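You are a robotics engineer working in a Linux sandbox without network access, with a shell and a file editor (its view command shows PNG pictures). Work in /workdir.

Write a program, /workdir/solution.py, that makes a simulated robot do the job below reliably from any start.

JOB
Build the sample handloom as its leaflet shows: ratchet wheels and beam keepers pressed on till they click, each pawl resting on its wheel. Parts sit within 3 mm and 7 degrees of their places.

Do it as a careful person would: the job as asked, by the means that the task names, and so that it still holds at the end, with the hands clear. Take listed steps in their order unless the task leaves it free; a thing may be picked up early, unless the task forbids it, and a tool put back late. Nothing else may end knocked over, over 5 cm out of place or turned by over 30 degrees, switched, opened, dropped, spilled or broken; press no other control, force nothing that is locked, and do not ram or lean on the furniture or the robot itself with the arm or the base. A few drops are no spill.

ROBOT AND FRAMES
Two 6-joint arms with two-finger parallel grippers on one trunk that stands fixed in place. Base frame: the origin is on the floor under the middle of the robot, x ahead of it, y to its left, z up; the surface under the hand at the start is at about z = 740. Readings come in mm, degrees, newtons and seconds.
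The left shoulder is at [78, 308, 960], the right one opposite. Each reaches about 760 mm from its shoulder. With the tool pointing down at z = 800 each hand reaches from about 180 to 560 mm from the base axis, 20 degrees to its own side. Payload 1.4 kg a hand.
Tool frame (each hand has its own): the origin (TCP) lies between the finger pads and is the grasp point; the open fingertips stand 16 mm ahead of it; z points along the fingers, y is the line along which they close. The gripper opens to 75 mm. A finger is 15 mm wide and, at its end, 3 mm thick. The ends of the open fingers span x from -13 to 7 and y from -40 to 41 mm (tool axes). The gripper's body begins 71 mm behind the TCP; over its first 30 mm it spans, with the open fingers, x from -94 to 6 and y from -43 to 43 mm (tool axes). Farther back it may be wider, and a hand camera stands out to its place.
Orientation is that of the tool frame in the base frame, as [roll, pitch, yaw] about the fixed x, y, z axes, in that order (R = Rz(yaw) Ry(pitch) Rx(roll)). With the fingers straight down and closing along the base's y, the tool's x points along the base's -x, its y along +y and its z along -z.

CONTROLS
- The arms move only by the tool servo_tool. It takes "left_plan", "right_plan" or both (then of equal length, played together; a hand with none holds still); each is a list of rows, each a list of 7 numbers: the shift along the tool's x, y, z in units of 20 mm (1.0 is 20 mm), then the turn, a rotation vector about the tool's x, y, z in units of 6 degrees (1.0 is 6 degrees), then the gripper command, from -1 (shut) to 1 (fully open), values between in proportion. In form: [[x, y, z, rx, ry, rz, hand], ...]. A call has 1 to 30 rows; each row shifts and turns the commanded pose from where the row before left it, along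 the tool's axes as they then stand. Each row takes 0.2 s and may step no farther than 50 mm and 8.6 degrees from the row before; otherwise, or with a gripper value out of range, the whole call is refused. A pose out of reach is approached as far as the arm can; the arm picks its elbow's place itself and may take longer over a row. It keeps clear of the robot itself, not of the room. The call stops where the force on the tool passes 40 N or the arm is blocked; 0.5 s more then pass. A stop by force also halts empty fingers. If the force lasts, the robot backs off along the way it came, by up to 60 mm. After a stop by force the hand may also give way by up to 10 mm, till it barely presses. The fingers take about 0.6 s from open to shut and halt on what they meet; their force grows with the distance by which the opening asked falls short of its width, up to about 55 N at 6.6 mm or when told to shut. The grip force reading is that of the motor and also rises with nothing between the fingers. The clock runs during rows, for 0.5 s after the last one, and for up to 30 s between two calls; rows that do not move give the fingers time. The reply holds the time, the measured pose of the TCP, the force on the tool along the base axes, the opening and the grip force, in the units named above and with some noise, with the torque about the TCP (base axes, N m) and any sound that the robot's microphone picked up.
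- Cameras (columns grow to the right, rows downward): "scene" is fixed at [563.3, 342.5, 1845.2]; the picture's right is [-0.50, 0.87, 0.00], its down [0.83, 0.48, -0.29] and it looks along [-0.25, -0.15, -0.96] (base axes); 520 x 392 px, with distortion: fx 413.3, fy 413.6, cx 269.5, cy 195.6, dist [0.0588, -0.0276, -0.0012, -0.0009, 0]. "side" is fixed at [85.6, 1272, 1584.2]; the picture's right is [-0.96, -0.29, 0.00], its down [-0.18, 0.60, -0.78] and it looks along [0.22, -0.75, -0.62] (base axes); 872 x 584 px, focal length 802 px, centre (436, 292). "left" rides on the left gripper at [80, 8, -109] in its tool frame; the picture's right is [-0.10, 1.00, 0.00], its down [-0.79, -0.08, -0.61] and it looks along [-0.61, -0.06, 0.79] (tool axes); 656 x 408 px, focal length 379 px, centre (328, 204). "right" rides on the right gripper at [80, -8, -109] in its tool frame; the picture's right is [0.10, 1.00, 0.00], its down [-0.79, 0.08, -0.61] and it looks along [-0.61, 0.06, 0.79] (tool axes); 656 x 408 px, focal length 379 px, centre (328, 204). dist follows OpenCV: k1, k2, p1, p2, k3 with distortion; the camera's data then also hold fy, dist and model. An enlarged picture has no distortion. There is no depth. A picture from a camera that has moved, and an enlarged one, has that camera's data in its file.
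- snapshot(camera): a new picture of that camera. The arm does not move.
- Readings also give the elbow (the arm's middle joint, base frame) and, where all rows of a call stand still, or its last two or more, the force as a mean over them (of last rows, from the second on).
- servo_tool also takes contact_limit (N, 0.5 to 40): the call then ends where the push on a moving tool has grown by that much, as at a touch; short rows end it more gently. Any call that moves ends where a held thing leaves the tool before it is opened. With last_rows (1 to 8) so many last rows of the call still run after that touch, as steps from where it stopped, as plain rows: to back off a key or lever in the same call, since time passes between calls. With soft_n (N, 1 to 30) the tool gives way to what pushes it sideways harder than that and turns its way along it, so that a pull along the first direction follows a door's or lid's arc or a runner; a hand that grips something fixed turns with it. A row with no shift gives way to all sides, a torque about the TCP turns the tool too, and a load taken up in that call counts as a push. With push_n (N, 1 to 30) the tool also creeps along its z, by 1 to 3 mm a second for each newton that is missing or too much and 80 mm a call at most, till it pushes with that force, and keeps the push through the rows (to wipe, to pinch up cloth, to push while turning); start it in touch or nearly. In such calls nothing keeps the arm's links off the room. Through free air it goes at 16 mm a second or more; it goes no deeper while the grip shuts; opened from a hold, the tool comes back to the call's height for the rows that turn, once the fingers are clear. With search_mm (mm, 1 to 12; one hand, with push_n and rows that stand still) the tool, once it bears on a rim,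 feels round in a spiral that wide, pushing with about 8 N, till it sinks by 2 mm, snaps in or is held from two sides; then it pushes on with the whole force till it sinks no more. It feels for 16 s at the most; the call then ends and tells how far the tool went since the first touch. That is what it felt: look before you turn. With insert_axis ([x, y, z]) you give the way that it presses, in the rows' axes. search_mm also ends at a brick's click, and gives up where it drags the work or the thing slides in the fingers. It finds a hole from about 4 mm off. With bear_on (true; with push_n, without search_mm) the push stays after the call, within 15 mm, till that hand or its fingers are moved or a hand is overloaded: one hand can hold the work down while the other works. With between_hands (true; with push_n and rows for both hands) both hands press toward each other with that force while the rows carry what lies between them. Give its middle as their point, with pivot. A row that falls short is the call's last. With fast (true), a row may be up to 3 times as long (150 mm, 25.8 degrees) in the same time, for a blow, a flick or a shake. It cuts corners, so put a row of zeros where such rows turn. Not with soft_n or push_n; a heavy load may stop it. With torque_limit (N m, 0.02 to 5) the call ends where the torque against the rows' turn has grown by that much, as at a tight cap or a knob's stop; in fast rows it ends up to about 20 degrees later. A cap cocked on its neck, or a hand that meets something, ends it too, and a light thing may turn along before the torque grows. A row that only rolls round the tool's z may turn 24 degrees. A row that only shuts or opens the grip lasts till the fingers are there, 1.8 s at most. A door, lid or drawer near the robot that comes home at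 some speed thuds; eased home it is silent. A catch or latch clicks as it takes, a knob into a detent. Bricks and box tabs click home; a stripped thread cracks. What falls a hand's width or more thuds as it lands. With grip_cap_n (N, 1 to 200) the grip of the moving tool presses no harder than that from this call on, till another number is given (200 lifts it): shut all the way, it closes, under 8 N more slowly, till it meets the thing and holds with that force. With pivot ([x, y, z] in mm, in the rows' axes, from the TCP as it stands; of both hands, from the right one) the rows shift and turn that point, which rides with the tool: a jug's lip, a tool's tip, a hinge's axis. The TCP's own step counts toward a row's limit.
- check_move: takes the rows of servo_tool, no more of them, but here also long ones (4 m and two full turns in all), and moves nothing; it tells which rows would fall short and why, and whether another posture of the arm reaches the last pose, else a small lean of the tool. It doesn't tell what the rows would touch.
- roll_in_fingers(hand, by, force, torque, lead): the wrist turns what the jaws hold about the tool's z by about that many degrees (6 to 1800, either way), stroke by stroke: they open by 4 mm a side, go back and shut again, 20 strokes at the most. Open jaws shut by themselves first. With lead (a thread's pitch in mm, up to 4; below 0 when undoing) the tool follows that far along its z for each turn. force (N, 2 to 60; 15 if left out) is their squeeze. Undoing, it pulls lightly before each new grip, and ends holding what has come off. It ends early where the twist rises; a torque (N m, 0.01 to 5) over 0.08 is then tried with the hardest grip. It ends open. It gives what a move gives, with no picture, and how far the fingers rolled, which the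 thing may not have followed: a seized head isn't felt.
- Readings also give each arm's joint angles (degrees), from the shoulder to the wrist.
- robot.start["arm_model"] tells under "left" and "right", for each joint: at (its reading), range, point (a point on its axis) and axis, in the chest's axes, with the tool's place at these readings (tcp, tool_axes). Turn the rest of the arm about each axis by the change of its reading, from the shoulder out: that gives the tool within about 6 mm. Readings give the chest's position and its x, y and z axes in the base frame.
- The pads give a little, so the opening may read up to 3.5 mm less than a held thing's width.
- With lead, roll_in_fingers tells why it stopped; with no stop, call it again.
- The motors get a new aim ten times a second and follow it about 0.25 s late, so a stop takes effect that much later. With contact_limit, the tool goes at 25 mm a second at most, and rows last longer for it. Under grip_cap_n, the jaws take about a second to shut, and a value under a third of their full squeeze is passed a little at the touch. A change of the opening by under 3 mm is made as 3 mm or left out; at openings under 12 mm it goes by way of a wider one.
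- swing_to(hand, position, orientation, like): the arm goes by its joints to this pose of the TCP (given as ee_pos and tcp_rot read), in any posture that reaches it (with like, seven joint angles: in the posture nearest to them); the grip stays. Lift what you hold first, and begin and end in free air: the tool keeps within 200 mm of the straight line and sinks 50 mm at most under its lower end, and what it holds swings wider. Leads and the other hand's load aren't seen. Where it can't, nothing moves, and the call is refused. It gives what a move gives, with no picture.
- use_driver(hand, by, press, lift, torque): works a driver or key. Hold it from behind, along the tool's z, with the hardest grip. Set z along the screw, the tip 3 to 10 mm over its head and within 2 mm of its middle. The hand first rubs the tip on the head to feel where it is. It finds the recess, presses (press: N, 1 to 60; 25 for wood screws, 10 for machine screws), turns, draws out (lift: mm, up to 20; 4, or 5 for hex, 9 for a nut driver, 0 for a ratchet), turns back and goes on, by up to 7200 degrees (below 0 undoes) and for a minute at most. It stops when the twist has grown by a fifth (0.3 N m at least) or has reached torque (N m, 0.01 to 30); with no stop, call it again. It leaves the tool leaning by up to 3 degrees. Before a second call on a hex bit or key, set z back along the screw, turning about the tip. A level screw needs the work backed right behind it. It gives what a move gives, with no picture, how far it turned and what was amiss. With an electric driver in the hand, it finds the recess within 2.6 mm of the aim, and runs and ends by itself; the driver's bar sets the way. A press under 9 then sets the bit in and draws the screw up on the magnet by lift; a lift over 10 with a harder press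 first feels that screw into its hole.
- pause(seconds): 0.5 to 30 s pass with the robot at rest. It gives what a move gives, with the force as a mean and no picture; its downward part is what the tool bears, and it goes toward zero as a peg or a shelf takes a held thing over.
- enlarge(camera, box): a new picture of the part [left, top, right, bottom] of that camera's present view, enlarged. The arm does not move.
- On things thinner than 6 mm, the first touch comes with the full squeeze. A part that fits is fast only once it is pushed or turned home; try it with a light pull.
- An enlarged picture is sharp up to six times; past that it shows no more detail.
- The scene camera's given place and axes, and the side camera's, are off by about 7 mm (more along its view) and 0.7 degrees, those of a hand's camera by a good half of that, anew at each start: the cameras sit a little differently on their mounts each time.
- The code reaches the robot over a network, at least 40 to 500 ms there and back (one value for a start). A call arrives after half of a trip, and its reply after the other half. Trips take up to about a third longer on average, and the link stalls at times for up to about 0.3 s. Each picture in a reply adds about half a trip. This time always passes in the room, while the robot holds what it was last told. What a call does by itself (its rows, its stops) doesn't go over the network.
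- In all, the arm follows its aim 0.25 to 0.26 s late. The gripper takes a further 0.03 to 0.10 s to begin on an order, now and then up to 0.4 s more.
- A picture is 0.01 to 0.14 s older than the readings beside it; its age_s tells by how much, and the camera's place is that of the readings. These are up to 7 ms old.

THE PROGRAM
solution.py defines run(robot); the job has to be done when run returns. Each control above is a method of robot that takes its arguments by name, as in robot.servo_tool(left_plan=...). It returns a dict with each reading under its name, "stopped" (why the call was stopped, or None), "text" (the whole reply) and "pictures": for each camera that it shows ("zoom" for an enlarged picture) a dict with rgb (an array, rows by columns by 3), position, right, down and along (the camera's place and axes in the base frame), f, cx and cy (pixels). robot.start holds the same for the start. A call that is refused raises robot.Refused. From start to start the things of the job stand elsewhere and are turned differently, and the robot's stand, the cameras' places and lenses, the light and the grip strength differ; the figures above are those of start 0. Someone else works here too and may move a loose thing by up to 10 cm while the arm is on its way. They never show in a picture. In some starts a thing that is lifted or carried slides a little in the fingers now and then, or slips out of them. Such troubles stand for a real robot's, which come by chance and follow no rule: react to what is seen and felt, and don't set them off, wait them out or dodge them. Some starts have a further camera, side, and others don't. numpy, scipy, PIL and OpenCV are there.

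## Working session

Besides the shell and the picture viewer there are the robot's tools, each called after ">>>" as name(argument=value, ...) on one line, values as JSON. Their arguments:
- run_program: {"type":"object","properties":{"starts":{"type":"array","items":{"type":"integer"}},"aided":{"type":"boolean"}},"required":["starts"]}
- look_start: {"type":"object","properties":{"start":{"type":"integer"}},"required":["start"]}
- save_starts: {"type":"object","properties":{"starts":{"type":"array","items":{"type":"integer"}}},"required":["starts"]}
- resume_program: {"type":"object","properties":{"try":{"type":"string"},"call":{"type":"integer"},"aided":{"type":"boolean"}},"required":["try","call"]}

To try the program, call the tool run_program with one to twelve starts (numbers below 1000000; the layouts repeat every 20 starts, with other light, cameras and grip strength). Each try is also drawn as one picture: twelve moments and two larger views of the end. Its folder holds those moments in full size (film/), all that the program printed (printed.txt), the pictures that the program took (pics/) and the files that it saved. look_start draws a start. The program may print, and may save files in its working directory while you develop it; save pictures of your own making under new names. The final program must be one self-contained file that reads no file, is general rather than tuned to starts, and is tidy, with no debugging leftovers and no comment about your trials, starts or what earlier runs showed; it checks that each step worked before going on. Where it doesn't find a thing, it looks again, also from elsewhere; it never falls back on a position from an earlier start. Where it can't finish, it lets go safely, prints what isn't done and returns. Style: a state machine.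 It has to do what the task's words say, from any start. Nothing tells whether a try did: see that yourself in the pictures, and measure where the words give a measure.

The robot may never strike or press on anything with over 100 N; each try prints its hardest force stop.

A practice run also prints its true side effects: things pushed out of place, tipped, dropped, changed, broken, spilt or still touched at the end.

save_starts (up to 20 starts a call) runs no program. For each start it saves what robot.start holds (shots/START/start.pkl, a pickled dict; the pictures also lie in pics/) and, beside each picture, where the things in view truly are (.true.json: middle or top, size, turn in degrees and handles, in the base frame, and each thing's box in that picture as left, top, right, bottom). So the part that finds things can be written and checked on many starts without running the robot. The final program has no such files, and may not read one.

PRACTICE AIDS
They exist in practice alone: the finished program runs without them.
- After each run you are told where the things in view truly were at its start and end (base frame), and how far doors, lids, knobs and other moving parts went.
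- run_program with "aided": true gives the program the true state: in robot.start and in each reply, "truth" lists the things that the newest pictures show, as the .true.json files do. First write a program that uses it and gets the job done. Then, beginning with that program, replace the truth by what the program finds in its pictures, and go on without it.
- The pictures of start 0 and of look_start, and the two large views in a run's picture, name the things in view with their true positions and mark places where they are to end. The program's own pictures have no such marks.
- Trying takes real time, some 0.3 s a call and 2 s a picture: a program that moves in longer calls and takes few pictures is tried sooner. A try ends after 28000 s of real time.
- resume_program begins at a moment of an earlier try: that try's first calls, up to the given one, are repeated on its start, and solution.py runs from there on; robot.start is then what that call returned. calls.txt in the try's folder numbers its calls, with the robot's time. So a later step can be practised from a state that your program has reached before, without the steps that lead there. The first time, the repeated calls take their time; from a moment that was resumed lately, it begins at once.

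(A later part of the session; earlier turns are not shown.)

```bash
cd /workdir && cat src/h_build.py
```

```text
# ---------------------------------------------------------------- putting a part in

class Insertion:
    """Leads the part in an arm's hand to its seat. Places are told as U, V and the way left to go.

    The arm is too soft to hit a narrow guide at once. So the part lands leaning and a little aside, with its low
    edge over the opening, and is swept across under a light press till that edge meets the guide's wall."""

    LIGHT, FIRM, PUSH = 3.5, 8.0, 4.5
    HOVER, ASTRAY, ATTEMPTS = 8.0, 8.0, 8

    def __init__(self, world, arm, fitting, seat):
        self.world, self.arm, self.fitting, self.seat, self.part = world, arm, fitting, seat, arm.load
        self.nose = fitting.nose * fitting.way @ seat[:3, :3]
        self.guides = [t for t, T in world.built.items() if gaps(self.part.shape, t.shape, (inv(T) @ seat)[None])[0] < 1.5]
        self.signs, self.steep, self.leaning, self.shift = np.ones(2), 1.0, np.zeros(2, bool), np.zeros(3)

    @property
    def seated(self):
        return shifted(self.world.base.T @ self.seat, self.shift)

    @property
    def frame(self):
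        way = self.fitting.way
        return pose(apply(self.seated, self.nose), self.world.base.T[:3, :3] @ np.column_stack([X, np.cross(X, way), -way]))

    @property
    def spot(self):
        return -self.fitting.aside * self.signs * self.leaning

    def tool(self, across, left):
        """The tool's pose for the part at a place, with its present lean."""
        u, v = np.radians(self.fitting.slant * self.signs * self.leaning * self.steep)
        return self.frame @ pose((*across, left), rot((-v, u, 0))) @ inv(self.frame) @ self.seated @ inv(self.arm.grip)

    def where(self, tool=None):
        return apply(inv(self.frame) @ (self.arm.tool if tool is None else tool) @ self.arm.grip, self.nose)

    def compliance(self):
        axes = self.frame[:3, :3]
        return axes.T @ self.arm.compliance(apply(self.frame, self.where())) @ axes

    def lead(self, across, left):
        self.arm.slide(self.tool(across, left), step=2.5)

    def bear(self, press, push=(0, 0), across=None):
        """Presses the part along its way and pushes it across, in newtons."""
        at = self.where()
        across = at[:2] if across is None else across
        self.arm.bear(self.tool(across, at[2]), [(apply(self.frame, at), self.frame[:3, :3] @ (*push, -press))])

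    def leans(self):
        """The ways of leaning the part, as signs and steepness, the roomiest first."""
        fitting, mover, options = self.fitting, self.world.mover(self.arm), []
        self.leaning = np.ones(2, bool)
        for steep, *signs in itertools.product((1.0, 0.5), *[(-1, 1) if slant > 0 else (-1,) for slant in fitting.slant]):
            self.signs, self.steep = np.array(signs), steep
            qs = self.arm.joints(np.array([self.tool(self.spot * share, fitting.entry + 5) for share in (0, 1)]))
            if np.isfinite(strain(qs)).all():
                options.append(((strain(qs) + cramped(mover.room(qs, 8.0) + 3)).sum() - 7 * steep, signs, steep))
        if not options:
            raise Setback('there is no room to lean the part')
        return [(np.array(signs), steep) for cost, signs, steep in sorted(options) if cost <= min(options)[0] + 3]

    def measure(self):
        """Looks how the part and its guides stand to each other."""
        world, mouth = self.world, apply(self.frame, (0, 0, self.fitting.entry))
        if world.look(self.arm, starts=32, close=self.part, slack=2.5).support[self.part] < 0.4:
            raise Setback(f'the {self.part.name} is not in the fingers as it was')
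        shifts = [apply(t.T @ inv(world.base.T @ world.built[t]), mouth) - mouth for t in self.guides]
        self.shift = np.mean(shifts or [np.zeros(3)], 0)

    def hover(self):
        """Brings the part before its guide as the cameras see it."""
        self.leaning, left = np.ones(2, bool), self.fitting.entry + self.HOVER
        self.arm.settle(self.tool(self.spot, left + 3), 2.0)
        self.measure()
        self.arm.settle(self.tool(self.spot, left), 1.5)

    def descend(self, press, free=False):
        """Moves the part on till it stalls under a press, and tells how far it has to go.

        While it is free it is steered. Against a stop, that would drag it sideways, so there it is pressed."""
        fitting, at, aim = self.fitting, self.where(), self.where(self.arm.aimed)
        start, across, left, stalls = at[2], aim[:2], aim[2], 0
        while at[2] > -3 and stalls < 2:
            self.leaning &= at[2] > fitting.levels - 4
            if free:
                across = self.spot + np.clip(across + 0.6 * (self.spot - at[:2]) - self.spot, -3, 3)
                left -= np.clip(min(abs(left - level) for level in (*fitting.rims, fitting.short)) / 2, 2.5, 12)
                self.lead(across, left)
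                at = self.where()
                free = at[2] - left < (3 if at[2] < fitting.entry + 2 else 6)
            else:
                if at[2] < start - 5:
                    press = self.FIRM if at[2] < min(fitting.rims) - 4 else self.LIGHT
                self.bear(press)
                before, at = at, self.where()
                across, left, free = at[:2], at[2] - 0.5, at[2] < before[2] - 2.5
                stalls = 0 if at[2] < before[2] - 0.8 else stalls + 1
        return at[2]

    def sweep(self, axis, sign, beyond):
        """Pushes the part across till it sinks or stays at least so far beyond its middle, and sets it upright."""
        way, softness, give = np.eye(2)[axis] * sign, self.compliance()[axis, axis], self.fitting.give[axis]
        start, trail = self.where(), [-np.inf] * 2
        for offset in np.arange(1, 16) * max(3.5, 0.5 * softness):
            self.bear(self.LIGHT, offset / softness * way, start[:2])
            at = self.where()
            trail.append(at[:2] @ way)
            stays = trail[-1] > beyond + give and trail[-1] - trail[-3] < 1.0
            hard = offset - (trail[-1] - start[:2] @ way) > self.PUSH * softness
            if at[2] < start[2] - 3.5 or stays or hard or trail[-1] > self.ASTRAY + give - 3:
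                break
        self.bear(self.LIGHT + 1.5, 0.8 * way)
        self.leaning[axis] = False
        self.bear(self.LIGHT + 1.5, 0.8 * way)

    def attempt(self):
        """Lands the part and sweeps it over each rim that stops it. Tells whether it got home."""
        fitting = self.fitting
        queues = {rim: [(axes[k:], sign, beyond) for sign, beyond in ((1, 0.5), (-1, -1), (1, 2.5)) for k in range(len(axes))]
                  for rim, axes in fitting.rims.items()}
        self.hover()
        left = self.descend(self.LIGHT, free=True)
        while (np.abs(self.where()[:2]) < self.ASTRAY + fitting.give).all():
            if left < (5 if fitting.clicks else 2.5):
                return True
            rim = min(queues, key=lambda level: abs(level - left))
            if not queues[rim] or left > rim + 9:
                break
            axes, sign, beyond = queues[rim].pop(0)
            self.leaning[list(axes)] = sign > 0 and left > rim - 2.5
            self.sweep(axes[0], sign * self.signs[axes[0]], beyond)
            left = self.descend(self.FIRM)
        return False

    def back_off(self):
        self.bear(0)
        self.lead(self.where()[:2], self.fitting.entry + self.HOVER)

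    def go_home(self):
        for self.signs, self.steep in itertools.islice(itertools.cycle(self.leans()), self.ATTEMPTS):
            if self.attempt():
                return
            self.back_off()
        raise Setback(f'the {self.part.name} does not go in')

    def ease(self):
        """Takes the strain off the arm, so that it does not spring when the fingers open."""
        self.leaning[:] = False
        self.bear(2, across=self.where()[:2] * (self.fitting.give == 0))


class Threading(Insertion):
    """Leads a wheel or a pawl onto its pin, till the inner finger meets the loom.

    The loom's frame rocks away by some mm under the lightest push, so only the cameras tell how far the part is on."""

    ROCK = 7.0

    def attempt(self):
        self.hover()
        self.shift = self.shift - self.ROCK * self.frame[:3, 2]
        self.descend(self.LIGHT, free=True)
        self.measure()
        if np.abs(self.where()[:2]).max() > self.ASTRAY:
            return False
        self.sweep(V, self.signs[V], 0.5)
        for press in (3, 4, 5, 6, 7, 7):
            self.bear(press)
        self.measure()
        at = self.where()
        return at[2] < self.fitting.short and np.linalg.norm(at[:2]) < self.ASTRAY

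    def ease(self):
        self.bear(0)


class Laying(Insertion):
    """Lays the shuttle into its notches. Nothing guides it along its length, so it is set right by sight."""

    def ease(self):
        self.leaning[:] = False
        self.bear(0)
        self.arm.settle(self.tool((0, 0), 3), 1.5, tries=1)
        self.measure()
        self.arm.settle(self.tool((0, 0), 2.5), 1.0, tries=2)
        self.lead(self.where(self.arm.aimed)[:2], -1.5)


class Press:
    """Presses a keeper home with the tips of the shut fingers. Points and turns are in the base's frame."""

    OPENING, MOST = 0.0, 27

    def __init__(self, world, seat):
        self.world, self.foothold, options = world, self.aim_at(seat), []
        for self.arm, self.R in itertools.product(world.arms, self.stances()):
            tool = self.tool(self.foothold, self.OPENING)
            qs = self.arm.joints(np.array([shifted(tool, 8 * Z), tool @ pose(-Planner.BACK * Z)]))
            if np.isfinite(strain(qs)).all():
                aims = np.array([self.arm.strained(tool, self.pushes(tool, force)) for force in (0, self.MOST)])
                cost = strain(np.clip([*qs, aims[1]], LOWEST + 1, HIGHEST - 1)).mean() + np.abs(aims[1] - qs[0]).max() / 8
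                options.append((cost + 8 * (1 + self.R[2, 2]), self.arm, self.R, qs, aims))
        options = [(cost + cramped(min(*Mover(arm, world.things, self.OPENING).room(qs, 8.0),
                                       *Mover.guard(arm, aims, self.OPENING) + 8)), arm, R)
                   for cost, arm, R, qs, aims in sorted(options, key=lambda option: option[0])[:60]]
        cost, self.arm, self.R = min(options, key=lambda option: option[0], default=(np.inf, None, None))
        if not np.isfinite(cost):
            raise Setback('there is no room to press the part home')

    @staticmethod
    def aim_at(seat):
        return seat[:3, 3] + 13 * Z

    @staticmethod
    def stances():
        return [turn(Y, a) @ turn(X, b) @ turn(Z, yaw) @ DOWN
                for a in range(-40, 41, 20) for b in range(-40, 41, 20) for yaw in range(0, 360, 45)]

    def tip(self, opening):
        """The point of the tool that bears down."""
        return TIP - np.clip(60 * self.R[2] * (1, 1, 0), (-5.5, -2, 0), (5.5, 2, 0))

    def tool(self, point, opening):
        return self.world.base.T @ pose(point - self.R @ self.tip(opening), self.R)

    def pushes(self, tool, force):
        return [(apply(tool, self.tip(self.arm.opening)), -force * Z)]

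    def where(self):
        return apply(inv(self.world.base.T) @ self.arm.tool, self.tip(self.arm.opening))

    def anchor(self):
        return np.r_[self.foothold[:2], self.where()[2]]

    def bear(self, force):
        tool = self.tool(self.anchor(), self.arm.opening)
        self.arm.bear(tool, self.pushes(tool, force))

    def land(self):
        arm, world = self.arm, self.world
        if not world.other(arm).watching:
            world.park(world.other(arm))
        arm.jaws(self.OPENING)
        world.reach(arm, self.tool(self.foothold, self.OPENING) @ pose(-30 * Z))
        world.look(arm, starts=24)
        arm.settle(self.tool(self.foothold + 8 * Z, self.OPENING))
        arm.slide(self.tool(self.foothold - 3 * Z, self.OPENING), step=2.0)

    def step(self, force):
        """Presses with a force, and tells whether the fingers are still where they belong."""
        self.bear(force)
        return self.where()[2] > self.foothold[2] - 14

    def leave(self):
        self.arm.slide(self.arm.aimed @ pose(-Planner.BACK * Z), step=5.0)

    def run(self):
        """Presses ever harder till the part clicks, and tells whether it did."""
        self.land()
        self.arm.clicked = False
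        for force in range(3, self.MOST + 1, 2):
            if not self.step(force) or self.arm.clicked:
                break
        for force in np.arange(force - 6, -6, -6).clip(0):
            self.bear(force)
        self.leave()
        return self.arm.clicked


class Clamp(Press):
    """Presses a wheel home: one fingertip leans on the beam's core, and the other one squeezes the wheel on.

    The beam lies loose, so it is that fingertip's friction that holds it against the push, and its load keeps the
    loom from sliding."""

    OPENING = 62.0

    @staticmethod
    def aim_at(seat):
        return np.array([seat[0, 3], -65, 55.6])

    @staticmethod
    def stances():
        return [turn(Y, lean) @ turn(X, 11) @ turn(Z, yaw) @ DOWN for lean in range(-40, 41, 10) for yaw in (0, 180)]

    def tip(self, opening):
        return TIP + np.sign(self.R[1, 1]) * opening / 2 * Y

    def pushes(self, tool, force):
        inner = self.tip(self.arm.opening)
        return [(apply(tool, inner), -(force + 7) * Z), (apply(tool, inner * (1, -1, 1)), force * self.world.base.T[:3, 1])]

    def anchor(self):
        return np.r_[self.foothold[0], self.where()[1:]]

    def land(self):
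        super().land()
        for opening in (54, 47, 42):
            self.bear(0)
            self.arm.jaws(opening)

    def step(self, force):
        self.bear(force)
        self.arm.jaws(0, squeeze=2 + 0.7 * force)
        return self.arm.opening > 24

    def leave(self):
        """Opened wide, the inner finger would push the beam out of the wheel again."""
        self.arm.jaws(self.arm.opening + 3, squeeze=3)
        super().leave()


# ---------------------------------------------------------------- the job

class Builder:
    """The state machine: each state does one thing, checks it, and returns the next state or raises a Setback."""

    PATIENCE = 8

    def __init__(self, robot):
        self.world, self.steps = World(robot), leaflet_steps()
        self.place, self.legs, self.holding, self.insertion = None, [], None, None
        self.setbacks, self.misses, self.rested, self.inspections = 0, [], None, 0

    def run(self, state):
        while state:
            try:
                state = state()
            except (Setback, self.world.robot.Refused) as setback:
                print(f'Setback: {setback}.')
                self.setbacks += 1
                state = self.recover if self.setbacks <= self.PATIENCE else self.give_up
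                if self.setbacks > self.PATIENCE + 2:
                    break
        undone = [place.kind for place in self.places if not place.done]
        print('Not done: ' + ', '.join(undone) + '.' if undone else 'The loom is built.')

    @property
    def places(self):
        return [place for step in self.steps for place in step]

    @property
    def part(self):
        return self.place.part

    @property
    def held(self):
        """The leg by which the part is in a hand, if it is."""
        if self.holding and self.holding.arm.load:
            self.holding.tool = inv(self.holding.arm.grip)
            return self.holding
        return None

    def planner(self):
        return Planner(self.world.arms, self.world.things, self.part, self.place, self.world.base.T, self.setbacks)

    def rise(self):
        for arm in self.world.arms:
            self.world.travel(arm, np.r_[arm.q[0], arm.parked[1:5], arm.q[5]])
            self.world.park(arm)
        return self.survey

    def survey(self):
        self.world.survey()
        return self.calibrate

    def calibrate(self):
        for arm in self.world.arms:
            self.world.calibrate(arm)
            self.world.park(arm)
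        return self.lay_out

    def effort(self, base):
        """What it would cost to build the whole loom with the base at a pose."""
        things, total = [Thing(t.name, t.shape, base if t.name == 'base' else t.T) for t in self.world.things], 0.0
        loose = list(things)
        for place in self.places:
            part = loose.pop([t.name for t in loose].index(place.kind))
            total += min(Planner(self.world.arms, things, part, place, base).plan()[0], 100)
            part.T = base @ place.home
        return total

    def lay_out(self):
        """The base is alike both ways round, so the pinned side goes where the hands work best."""
        base = self.world.base
        base.T = min((base.T, base.T @ spun(Z, 180)), key=self.effort)
        return self.choose

    def choose(self):
        place = next((p for p in self.places if not p.done), None)
        if not place:
            return self.inspect
        self.place, self.setbacks, self.misses, self.rested = place, 0, [], None
        place.part = next(t for t in self.world.named(place.kind) if t not in self.world.built)
        return self.plan

    def plan(self):
        held = self.held
        _, self.legs = self.planner().plan(held)
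        if not self.legs:
            raise Setback(f'there is no way to bring the {self.part.name} to its place')
        if not held:
            return self.spot
        return {Leg.PLACE: self.carry, Leg.PASS: self.offer, Leg.PUT_DOWN: self.put_down}[self.legs[0].ending]

    def spot(self):
        """Brings the open hand before the part and looks where exactly that is."""
        world, leg, part, offered = self.world, self.legs[0], self.part, self.held
        arm, before = leg.arm, leg.tool @ pose(-Planner.BACK * Z)
        if not offered:
            world.park(world.other(arm))
        arm.jaws(OPEN if world.mover(arm, OPEN).room([arm.joints(part.T @ before)])[0] > 5 else leg.opening)
        world.reach(arm, part.T @ before)
        for _ in range(3):
            middle = apply(part.T, part.shape.middle)
            play = Freedom([part], middle, 1.0, 2) if offered else Freedom([part], middle, (2.5, 2.5, 0.7), (1, 1, 3))
            if world.look(arm, [part], [play], 24).support[part] < 0.6:
                raise Setback(f'the {part.name} is not where it was')
            if apart(arm.tool, part.T @ before)[0] < 4:
                return self.grasp
            arm.settle(part.T @ before, 2.0)
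        raise Setback(f'the hand does not get to the {part.name}')

    def grasp(self):
        leg, part, giving = self.legs[0], self.part, self.held
        arm, goal = leg.arm, part.T @ leg.tool
        arm.jaws(leg.opening)
        arm.settle(goal @ pose(-18 * Z), 1.5)
        arm.settle(goal)
        arm.jaws(0)
        if not -5 < arm.opening - leg.width < 2.5:
            raise Setback(f'the fingers missed the {part.name}')
        if not giving:
            self.rested = Thing(part.name, part.shape, part.T, part.holder)
        self.holding = leg
        arm.take(part, inv(leg.tool))
        if giving:
            giving.arm.let_go(giving.opening)
        else:
            arm.slide(shifted(arm.aimed, Planner.LIFT * Z), step=8.0)
        arm.carry()
        return self.weigh

    def weigh(self):
        """Looks how the part sits in the fingers. If that can't be made out, it is put back."""
        arm = self.holding.arm
        for slack in (2.0, 7.0):
            if self.world.look(arm, starts=48, slack=slack).support[self.part] > 0.45:
                return self.plan
            arm.grip = arm.flush
        self.setbacks += 1
        self.legs = [self.held.until(self.rested.T, Leg.PUT_DOWN)]
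        return self.put_down

    def offer(self):
        leg = self.legs.pop(0)
        self.world.reach(leg.arm, leg.end @ leg.tool)
        self.world.look(leg.arm)
        return self.spot

    def put_down(self):
        world, leg, part = self.world, self.legs[0], self.part
        arm = leg.arm
        world.park(world.other(arm))
        world.reach(arm, shifted(leg.end, Planner.LIFT * Z) @ leg.tool)
        world.look(arm)
        arm.settle(shifted(leg.end, 8 * Z) @ inv(arm.grip))
        arm.slide(shifted(arm.aimed, -14 * Z), step=3.0)
        arm.slide(shifted(arm.tool, -2 * Z), step=5.0)
        arm.let_go(leg.opening)
        part.holder = world.holder_under(part)
        return self.plan if self.setbacks <= self.PATIENCE else self.finish

    def carry(self):
        world, arm = self.world, self.legs[0].arm
        fitting, end = self.place.fitting, self.legs[0].end
        manner = {'wheel': Threading, 'pawl': Threading, 'shuttle': Laying}.get(self.part.name, Insertion)
        insertion = manner(world, arm, fitting, inv(world.base.T) @ end)
        world.park(world.other(arm))
        world.reach(arm, insertion.tool((0, 0), fitting.entry + Planner.STAND_OFF))
        world.look(arm, starts=24)
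        sought = [self.part, Thing(self.part.name, self.part.shape, end), *(insertion.guides or [world.base])]
        world.watch(world.other(arm), apply(insertion.frame, (0, 0, fitting.entry)), sought, (arm.tool @ arm.mount)[:3, 3])
        self.insertion = insertion
        return self.insert

    def insert(self):
        insertion = self.insertion
        insertion.arm.clicked = False
        insertion.go_home()
        insertion.ease()
        return self.release

    def release(self):
        leg, seat, self.insertion = self.legs.pop(0), self.insertion.seat, None
        self.world.build_in(self.part, self.place.settling @ seat)
        leg.arm.let_go(leg.opening)
        return self.press if self.place.fitting.clicks and not leg.arm.clicked else self.check

    def press(self):
        for _ in range(2):
            if (Clamp if self.part.name == 'wheel' else Press)(self.world, self.world.built[self.part]).run():
                return self.check
        raise Setback(f'the {self.part.name} does not click')

    def sits(self, place, arm):
        """Looks, and if in doubt from elsewhere again, whether a part sits in its place.

        A part that has clicked home may lie hidden under others."""
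        world, part = self.world, place.part
        for again in (False, True):
            if again:
                arm = world.show(apply(world.base.T, place.home[:3, 3]), part) or arm
            play = Freedom([part], part.T[:3, 3], 1.5 + 0.015 * (part.shape.high - part.shape.low), 2, part.T[:3, :3])
            fit = world.look(arm, [part], [play], 32, close=part)
            if fit.support[part] > 0.5 and fit.count[part] > 25 and place.holds(inv(world.base.T) @ part.T):
                return True
        return fit.count[part] <= 25 and place.fitting.clicks

    def check(self):
        arm = min(self.world.arms, key=lambda arm: apart(arm.tool, self.part.T)[0])
        if not self.sits(self.place, arm):
            raise Setback(f'the {self.part.name} is not in its place')
        self.place.done = True
        return self.choose

    def inspect(self):
        """Looks whether the parts that sit loosest are still in their places."""
        self.inspections += 1
        for self.place in self.steps[-2] + self.steps[-1]:
            if not self.sits(self.place, self.world.nearest(self.world.base.T[:3, 3])):
                self.place.done, self.setbacks, self.misses, self.rested = False, 0, [], None
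                return self.search if self.inspections < 4 else self.finish
        return self.finish

    def withdraw(self, arm):
        """Takes the strain off an arm, and draws it and its load back from whatever they touch."""
        arm.relax()
        if not arm.load and arm.opening > arm.asked + 3:
            arm.jaws(arm.opening + 8)
        for _ in range(2):
            if self.world.mover(arm).room([arm.q])[0] < 6:
                out = self.insertion.frame[:3, 2] if self.insertion else Z
                with contextlib.suppress(Setback):
                    arm.slide(shifted(arm.aimed, 40 * (out if arm.load else -arm.tool[:3, 2])), step=8.0)

    def recover(self):
        """Frees both hands after a setback, and takes the job up again from what is found."""
        for arm in sorted(self.world.arms, key=lambda arm: bool(arm.load)):
            self.withdraw(arm)
        self.insertion = None
        return self.rise if not self.place else self.weigh if self.held else self.search

    def search(self):
        """Finds the trays, the base and the part anew."""
        world, part = self.world, self.part
        world.built.pop(part, None)
        if self.rested and apart(part.T, self.rested.T)[0] < Planner.LIFT + 30:
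            part.T, part.holder = self.rested.T, self.rested.holder
        for arm in world.arms:
            world.park(arm)
        for holder in world.holders:
            world.refit(holder)
        self.rested = None
        if not Search(world, part, self.misses).run(part.T):
            raise Setback(f'the {part.name} is not to be found')
        self.misses.append(apply(part.T, part.shape.middle))
        part.holder, seat = world.holder_under(part), inv(world.base.T) @ part.T
        if not self.place.holds(seat):
            return self.plan
        world.build_in(part, min(self.place.home @ kind_of(part.name).alike, key=lambda T: apart(T, seat)[1]))
        return self.press if self.place.fitting.clicks else self.check

    def give_up(self):
        for arm in self.world.arms:
            self.withdraw(arm)
        if not self.held:
            return self.finish
        self.legs = [self.planner().anywhere(self.held)]
        return self.put_down

    def finish(self):
        for arm in self.world.arms:
            self.world.park(arm)
        return None


def run(robot):
    builder = Builder(robot)
    builder.run(builder.rise)
```

```bash
cd /workdir && cat dev/sum.sh; dev/sum.sh 043 200
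```

```text
#!/bin/bash
for d in /workdir/runs/$1_start*; do echo "-- ${d##*start}: $(grep -E 'ATTEMPT|placed|SETB|STOPP|Error' $d/log.txt | sed -E 's/ +/ /g; s/ATTEMPT //; s/(\.[0-9])[0-9]+/\1/g; s/ True/+/; s/ False/-/; s/^[0-9]+ placed/=/; s/ (side|beam)//' | cut -c1-90 | tr '\n' ';' | sed 's/;=/=/g' | cut -c1-${2:-700})"; done
-- 0: 91 plain+= 0.2 0.2;162 pinned+= 1.1 0.3;218 post+= 1.0 0.8;293 post+= 0.3 0.3;350 rail+= 1.1 0.3;422 rail-;457 rail+= 1.1 0.1;
-- 10: 105 plain+= 1.7 0.3;201 pinned+= 0.7 0.3;282 post+= 0.5 1.2;369 post+= 0.4 0.5;442 rail+= 1.7 0.2;520 rail+= 0.9 1.2;
-- 13: 79 plain+= 0.6 0.2;157 pinned+= 0.8 0.2;214 post+= 0.4 0.4;339 post+= 0.8 0.2;398 rail+= 0.9 0.3;450 rail+= 1.7 1.1;
-- 15: 72 plain+= 0.4 0.2;183 pinned+= 0.8 0.2;236 post+= 0.8 0.6;308 post+= 0.3 0.7;361 rail+= 0.9 0.4;412 rail+= 0.8 0.5;
-- 3: 113 plain-;153 plain+= 1.4 0.1;209 pinned+= 0.6 0.3;270 post+= 1.2 0.7;329 post+= 0.4 0.3;408 rail-;443 rail+= 0.9 1.3;502 rail+= 1.3 0.9;
-- 4: 87 plain+= 0.8 0.2;177 pinned+= 0.2 0.3;235 post-;317 post+= 0.5 1.1;423 post+= 0.4 0.2;508 rail-;541 rail+= 1.7 0.2;562 STOPPED stopped in row 1 (left hand): the held thing left the tool; the command
```

```bash
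cd /workdir && cat src/0_head.py src/d_arm.py src/e_plan.py
```

```text
import contextlib
import functools
import itertools
import math

import cv2
import numpy as np
from scipy.optimize import least_squares
from scipy.spatial import ConvexHull
from scipy.spatial.transform import Rotation

# ---------------------------------------------------------------- the arms

OPEN = 75.0
TIP = np.array([0, 0, 16.0])
WRIST = np.array([-44, 0, -166.3])
DOWN = np.diag([-1.0, 1, -1])
UPPER_ARM, FOREARM, WRIST_DROP = np.array([0, 0, 264.0]), np.array([-60, 0, 245.0]), np.array([0, 0, 74.0])
STIFFNESS = np.array([80, 80, 80, 12, 10, 10]) * 1000.0
LOWEST, HIGHEST = np.array([-120, -85, 22, -87, -85, -116]), np.array([120, 115, 170, 87, 85, 116])


def finger_shape(s):
    """In the tool's axes, with the pad on the plane y = 0."""
    def cut(back, thick):
        return [(x, s * y, 15.8 - back) for x in (6.1, -5.5 - 0.84 * back) for y in (0.04 * back - 0.4, thick)]
    cuts = [cut(0, 2.3), cut(28, 7.0), cut(52, 17.1), cut(72, 25.6)]
    lines = [(cuts[0][0], cuts[0][1]), (cuts[0][1], cuts[1][1]), (cuts[1][1], cuts[2][1]), (cut(8, 0)[2], cuts[2][2])]
    solids = [Solid(a + b, GREY, seen=False) for a, b in ((cuts[0], cuts[1]), (cuts[1], cuts[3]))]
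    return Shape(solids + [box((-94, 6), (0, s * 26), (-71, -54), GREY, seen=False)],
                 lines=lines, spacing=1.5, fringe=1.0)


def robot_shape(solids, berth=8.0):
    return Shape(solids, fringe=4.0, berth=berth, spacing=6)


FINGERS = mirrored(finger_shape)
PALM = robot_shape([box((-94, 6), (-43, 43), (-86, -60), ANY)], berth=3.0)
HAND = robot_shape([rod((-44, 0, 0), Z, (-200, -86), 30, ANY), box((-100, -70), (-22, 22), (-125, -86), ANY),
                    box((-14, 75), (-12, 12), (-131, -116), ANY), box((70, 106), (-22, 22), (-140, -103), ANY)], berth=6.0)
LINKS = [robot_shape([rod(ORIGIN, Z, (0, 295), 36, ANY)]),
         robot_shape([rod((-45, 0, 0), Z, (-30, 275), 44, ANY)]),
         robot_shape([box((-35, 35), (-40, 40), (-45, 32), ANY), rod((0, 0, -74), X, (20, 100), 34, ANY)])]
TRUNK = Shape([box((-70, 160), (-440, 440), (810, 860), ANY)], spacing=8, berth=5.0)
SHOULDERS = robot_shape([rod((-15, 0, 0), Z, (860, 1500), 30, ANY)]
                        + mirrored(lambda s: rod((65, s * 300, 0), Z, (860, 1000), 55, ANY)))


def frames(q):
    """For rows of joint angles: the poses of upper arm, forearm, wrist and tool, from the arm's foot."""
    T = np.tile(np.eye(4), (4, len(q), 1, 1))
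    swing = turns(Z, q[:, 0])
    R = [swing @ turns(Y, pitch) for pitch in (q[:, 1], q[:, 1:3].sum(1), q[:, 1:4].sum(1) - 180)]
    T[:, :, :3, :3] = R + [R[2] @ turns(X, q[:, 4]) @ turns(Z, q[:, 5]) @ DOWN]
    T[0, :, :3, 3] = swing @ (20 * X)
    for k, reach in enumerate((R[0] @ UPPER_ARM, R[1] @ FOREARM, -R[2] @ WRIST_DROP - T[3, :, :3, :3] @ WRIST)):
        T[k + 1, :, :3, 3] = T[k, :, :3, 3] + reach
    return T


def angles(T):
    """Joint angles for a stack of tool poses given from the arm's foot; nan where out of reach."""
    wrist = T[:, :3, 3] + T[:, :3, :3] @ WRIST
    swing = np.degrees(np.arctan2(wrist[:, 1], wrist[:, 0]))
    R = turns(Z, -swing) @ T[:, :3, :3] @ DOWN
    pitch, roll, spin = np.arctan2(R[:, 0, 2], R[:, 2, 2]), np.arcsin(-R[:, 1, 2].clip(-1, 1)), np.arctan2(*R[:, 1, :2].T)
    out = np.hypot(wrist[:, 0], wrist[:, 1]) - 20 + WRIST_DROP[2] * np.sin(pitch)
    up = wrist[:, 2] + WRIST_DROP[2] * np.cos(pitch)
    a, b = UPPER_ARM[2], np.linalg.norm(FOREARM)
    cosine = (out ** 2 + up ** 2 - a * a - b * b) / (2 * a * b)
    bend = np.arccos(np.where(np.abs(cosine) < 1, cosine, np.nan))
    shoulder = np.arctan2(out, up) - np.arctan2(b * np.sin(bend), a + b * np.cos(bend))
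    elbow = bend + math.atan2(-FOREARM[0], FOREARM[2])
    return np.column_stack([swing, np.degrees([shoulder, elbow, pitch + math.pi - shoulder - elbow, roll, spin]).T])


def strain(q):
    """Grows as joints near their stops; inf beyond them."""
    room = np.nan_to_num(np.minimum(q - LOWEST, HIGHEST - q), nan=-1)
    return np.where(room.min(-1) > 0, (np.maximum(1 - room / 22, 0) ** 2).sum(-1) * 4, np.inf)


def hand_pieces(tools, opening):
    """The two fingers, the palm and the rest of a hand, each with its poses for a stack of tool poses."""
    half = tools[:, :3, 1] * np.reshape(opening, (-1, 1)) / 2
    return [(FINGERS[0], shifted(tools, -half)), (FINGERS[1], shifted(tools, half)), (PALM, tools), (HAND, tools)]


def camera_pose(picture):
    u, _, vt = np.linalg.svd(np.array([picture['right'], picture['down'], picture['along']]).T)
    return pose(picture['position'], u @ vt)


class Arm:
    """One arm. All poses are true ones: the readings are put right by what its camera has seen."""

    # Sigmas of the joints' offsets in degrees, and of the foot's shift in mm and its lean in degrees.
    DOUBT = np.array([1.5, 1.5, 1.5, 3, 3, 3, 10, 10, 6, 0.4, 0.4])

    def __init__(self, robot, name):
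        self.robot, self.name, self.side = robot, name, 1 if name == 'left' else -1
        self.nominal, self.parked = pose((60, self.side * 300, 960)), np.array([self.side * 95.0, -15, 105, 60, 0, 0])
        self.errors, self.spread = np.zeros(11), np.diag(self.DOUBT ** 2)
        self.sightings, self.local = [], np.eye(4)
        self.load, self.grip, self.flush, self.width = None, None, None, 0.0
        self.asked, self.squeeze = OPEN, 200
        self.clicked = self.watching = False
        self.read(robot.start)
        self.aim = self.q
        self.mount = inv(self.tool) @ camera_pose(robot.start['pictures'][name])

    def read(self, reply):
        self.reply = reply
        R = Rotation.from_euler('xyz', reply[self.name + '_tcp_rot'], degrees=True).as_matrix()
        self.q = angles((inv(self.nominal) @ pose(reply[self.name + '_ee_pos'], R))[None])[0]
        self.opening = reply[self.name + '_opening']
        self.force = np.array(reply[self.name + '_contact_force'])
        heard = str(reply.get('heard'))
        self.clicked = (self.clicked or 'snap' in heard or 'click' in heard) and 'pop' not in heard
        self.carry()

    def carry(self):
        if self.load:
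            self.load.T = self.tool @ self.grip

    def foot(self, errors):
        return self.nominal @ pose(errors[6:9], rot(np.radians([errors[9], errors[10], 0])))

    def links(self, q):
        return self.local @ self.foot(self.errors) @ frames(np.atleast_2d(q) + self.errors[:6])

    def joints(self, T):
        """The readings at which the tool stands at a pose, or at each of a stack of poses."""
        q = angles((inv(self.local @ self.foot(self.errors)) @ T).reshape(-1, 4, 4)) - self.errors[:6]
        return q.reshape(T.shape[:-2] + (6,))

    @property
    def tool(self):
        return self.links(self.q)[3, 0]

    @property
    def aimed(self):
        return self.links(self.aim)[3, 0]

    def pieces(self, q, opening):
        """The arm's shapes, each with its poses for the rows of q: the hand's first, the upper arm last."""
        links = self.links(q)
        return hand_pieces(links[3], opening) + list(zip(LINKS, links))[::-1]

    def body(self, q=None, opening=None):
        pieces = self.pieces(self.q if q is None else q, self.opening if opening is None else opening)
        return [Thing(self.name + ' arm', shape, T[0]) for shape, T in pieces]

    def camera(self, q, errors):
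        return self.foot(errors) @ frames(q[None] + errors[:6])[3, 0] @ self.mount

    def camera_doubt(self):
        """A root of the covariance of where the camera is, as a twist about the TCP."""
        here, pivot = inv(self.camera(self.q, self.errors)), self.tool[:3, 3]
        J = np.array([untwist(self.camera(self.q, self.errors + 0.1 * e) @ here, pivot) * 10 for e in np.eye(11)]).T
        return np.linalg.cholesky(J @ self.spread @ J.T + np.diag(np.r_[[1.5] * 3, [0.005] * 3] ** 2))

    def learn(self, seen, covariance):
        """Takes in one more true pose of the camera, and solves for the arm's errors anew."""
        noise = covariance + np.diag(np.r_[[0.8] * 3, [0.003] * 3] ** 2)
        self.sightings.append((self.q, seen, self.tool[:3, 3], np.linalg.inv(np.linalg.cholesky(noise))))

        def misses(errors):
            return np.concatenate([weight @ untwist(T @ inv(self.camera(q, errors)), pivot)
                                   for q, T, pivot, weight in self.sightings] + [errors / self.DOUBT])
        best = least_squares(misses, self.errors, loss='soft_l1', f_scale=2.0, max_nfev=20)
        self.errors, self.spread = best.x, np.linalg.inv(best.jac.T @ best.jac)

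    def play(self, qs):
        """Runs through rows of joint angles."""
        poses = frames(np.vstack([self.aim, qs]))[3]
        steps = np.linalg.inv(poses[:-1]) @ poses[1:]
        rows = np.column_stack([steps[:, :3, 3] / 20, np.degrees(rotvec(steps)) / 6,
                                np.full(len(steps), 2 * self.asked / OPEN - 1)])
        for first in range(0, len(rows), 30):
            plan = {self.name + '_plan': rows[first:first + 30].tolist()}
            self.read(self.robot.servo_tool(**plan, grip_cap_n=self.squeeze))
            if self.reply['stopped']:
                self.aim = self.q
                raise Setback(f'the {self.name} arm was stopped: {self.reply["stopped"]}')
        self.aim = qs[-1]

    def slide(self, goal, step=12.0):
        """Moves the aim straight to goal; against something that holds it, the tool stays behind and presses."""
        qs = self.joints(line(self.aimed, goal, step))
        if not np.isfinite(qs).all():
            raise Setback('the way is out of reach')
        self.play(qs)

    def settle(self, goal, within=1.0, tries=4):
        """In free air: goes straight to goal, and trims away what the joints' friction leaves."""
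        self.slide(goal)
        for _ in range(tries):
            distance, turned = apart(self.tool, goal)
            if distance < within and turned < 0.5 * within:
                break
            self.aim = self.joints(between(goal, self.tool, 0.7))
            self.slide(goal)

    def levers(self, point, q):
        """How a point that rides with the tool moves, in mm for a radian of each joint."""
        tools = self.links(np.vstack([q, q + np.eye(6)]))[3]
        return np.degrees(apply(tools[1:], apply(inv(tools[0]), [point]))[:, 0] - point)

    def compliance(self, point):
        """How far such a point gives way, in mm for each newton."""
        levers = self.levers(point, self.q)
        return levers.T / STIFFNESS @ levers

    def strained(self, tool, pushes):
        """The aim with which the soft joints, held at the pose tool, push with some forces, each at its point."""
        q = self.joints(tool)
        if not np.isfinite(q).all():
            raise Setback('the way is out of reach')
        return q + sum(np.degrees(self.levers(point, q) @ force / STIFFNESS) for point, force in pushes)

    def bear(self, tool, pushes):
        goal = np.clip(self.strained(tool, pushes), LOWEST, HIGHEST)
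        distance, turned = apart(self.aimed, self.links(goal)[3, 0])
        self.play(np.linspace(self.aim, goal, 2 + int(max(distance / 4, turned / 2)))[1:])

    def jaws(self, opening, squeeze=200):
        self.asked, self.squeeze = float(np.clip(opening, 0, OPEN)), squeeze
        self.play(np.tile(self.aim, (3 if squeeze == 200 else 6, 1)))

    def relax(self):
        """Takes the aim back to where the tool is, and forgets a load that is no longer between the fingers."""
        self.bear(self.tool, [])
        self.jaws(self.asked, self.squeeze)
        if self.opening < self.width - 4:
            self.load = None

    def take(self, part, grip):
        self.load, self.grip, self.flush, self.width, part.holder = part, grip, grip, self.opening, None

    def let_go(self, opening):
        """Opens the fingers and draws them back."""
        self.load = None
        self.jaws(opening)
        self.slide(self.aimed @ pose(-45 * Z), step=8.0)
# ---------------------------------------------------------------- planning

class Setback(Exception):
    """A step did not work out; the text says how."""


def sunk(shape, points):
    """For each set of points in a shape's frame: how far the nearest lies outside it, if that is near."""
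    outside = np.maximum(shape.low - points, points - shape.high).max(-1)
    least = np.maximum(outside.min(1), Obstacles.NEAR)
    i, j = np.nonzero(outside < Obstacles.NEAR)
    if len(i):
        np.minimum.at(least, i, shape.depth(points[i, j]))
    return least


def gaps(shape, other, poses):
    """The room between two shapes, for each pose of the first in the frame of the other."""
    return np.minimum(sunk(other, apply(poses, shape.probes)), sunk(shape, apply(np.linalg.inv(poses), other.probes)))


class Obstacles:
    """Things that stand still while something moves."""

    NEAR = 32.0

    def __init__(self, things):
        self.shapes = [t.shape for t in things]
        self.into = np.array([inv(t.T) for t in things])
        self.middles = np.array([apply(t.T, t.shape.middle) for t in things])
        self.lows, self.highs, self.reaches, self.berths = (
            np.array([getattr(s, a) for s in self.shapes]) for a in ('low', 'high', 'reach', 'berth'))

    def room(self, pieces, most=16.0):
        """For each row of the pieces' poses: the least room, less the berths, and at most most."""
        room = np.full(len(pieces[0][1]), most)
        for shape, poses in pieces:
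            corners = apply(poses, list(itertools.product(*zip(shape.low, shape.high))))
            local = apply(self.into, corners.reshape(-1, 3)).reshape(len(self.shapes), -1, 8, 3)
            theirs = apply(np.linalg.inv(poses), self.middles)
            far = np.maximum(np.maximum(self.lows[:, None] - local.max(2), local.min(2) - self.highs[:, None]).max(-1),
                             (np.maximum(shape.low - theirs, theirs - shape.high).max(-1) - self.reaches).T)
            berths = self.berths + shape.berth
            for k in np.argsort(far.min(1)):
                rows = np.flatnonzero(far[k] - berths[k] < np.where(room > -3, room, -np.inf))
                if len(rows):
                    room[rows] = np.minimum(room[rows], gaps(shape, self.shapes[k], self.into[k] @ poses[rows]) - berths[k])
        return room


class Mover:
    """An arm with its opening and its load, among obstacles. The robot itself guards its trunk by the readings."""

    GUARDED = Obstacles([Thing('trunk', TRUNK, pose())])

    def __init__(self, arm, things, opening, load=None, grip=None):
        self.arm, self.opening, self.load, self.grip = arm, opening, load, grip
        self.obstacles = Obstacles([t for t in things if t is not load])

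    @classmethod
    def guard(cls, arm, qs, opening, most=16.0):
        return cls.GUARDED.room(hand_pieces(arm.nominal @ frames(np.asarray(qs))[3], opening), most + 3) - 3

    def room(self, qs, most=16.0):
        pieces = self.arm.pieces(qs, self.opening)
        loaded = [(self.load.shape, pieces[2][1] @ self.grip)] if self.load else []
        room = np.minimum(self.obstacles.room(pieces[:-2] + loaded, most), self.guard(self.arm, qs, self.opening, most))
        return np.minimum(room, self.obstacles.room([(s, T @ pose(90 * Z)) for s, T in pieces[-2:-1]], most))

    def steps(self, a, b, step, degrees):
        """Rows from a to b by the joints, without a."""
        fine = np.linspace(a, b, 9)
        tools = frames(fine)[3]
        way = np.linalg.norm(np.diff(tools[:, :3, 3], axis=0), axis=1).max()
        turned = max(angle(A.T @ B) for A, B in zip(tools[:-1, :3, :3], tools[1:, :3, :3]))
        return np.linspace(a, b, 1 + max(1, math.ceil(8 * max(way / step, turned / degrees))))[1:]

    def route(self, start, goal):
        """Corners of a free way between two sets of joint angles."""
        ends = self.room([start, goal])

        def free(a, b):
            qs = self.steps(a, b, 18, 5)
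            away = np.minimum(*(np.abs(qs - end).max(1) + 2 * room for end, room in zip((start, goal), ends)))
            needed = np.minimum(away / 2 - 1.5, 12)
            return all((self.room(qs[part], 12.5) > needed[part]).all()
                       for part in (slice(len(qs) // 2, None, 5), slice(None)))

        if free(start, goal):
            return [start, goal]
        rng, trees = np.random.default_rng(1), ([[start]], [[goal]])
        for turn_number in range(400):
            grown, other = trees[turn_number % 2], trees[1 - turn_number % 2]
            branch = grown[rng.integers(len(grown)) if turn_number > 12 else 0]
            q = branch[-1] + rng.uniform(0, 0.5) * (other[0][0] - branch[-1]) + rng.normal(size=6) * min(2 + turn_number / 3, 20)
            q = np.clip(q + rng.uniform(0, 1) * np.array([0, -26, -6, 14, 0, 0]), LOWEST, HIGHEST)
            if self.room([q])[0] > 8 and free(branch[-1], q):
                grown.append(branch + [q])
                nearest = min(other, key=lambda b: np.abs(b[-1] - q).sum())
                if free(q, nearest[-1]):
                    corners = grown[-1] + nearest[::-1]
                    return self.straightened(corners if corners[0] is start else corners[::-1], free)
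        raise Setback('no free way for the arm')

    @staticmethod
    def straightened(corners, free):
        kept, at = corners[:1], 0
        while at < len(corners) - 1:
            at = next(k for k in range(len(corners) - 1, at, -1) if k == at + 1 or free(corners[at], corners[k]))
            kept.append(corners[at])
        return kept

    def rows(self, start, goal):
        corners = self.route(start, goal)
        pace = (30, 6) if self.load else (42, 7.5)
        return np.vstack([self.steps(a, b, *pace) for a, b in zip(corners, corners[1:])])
```

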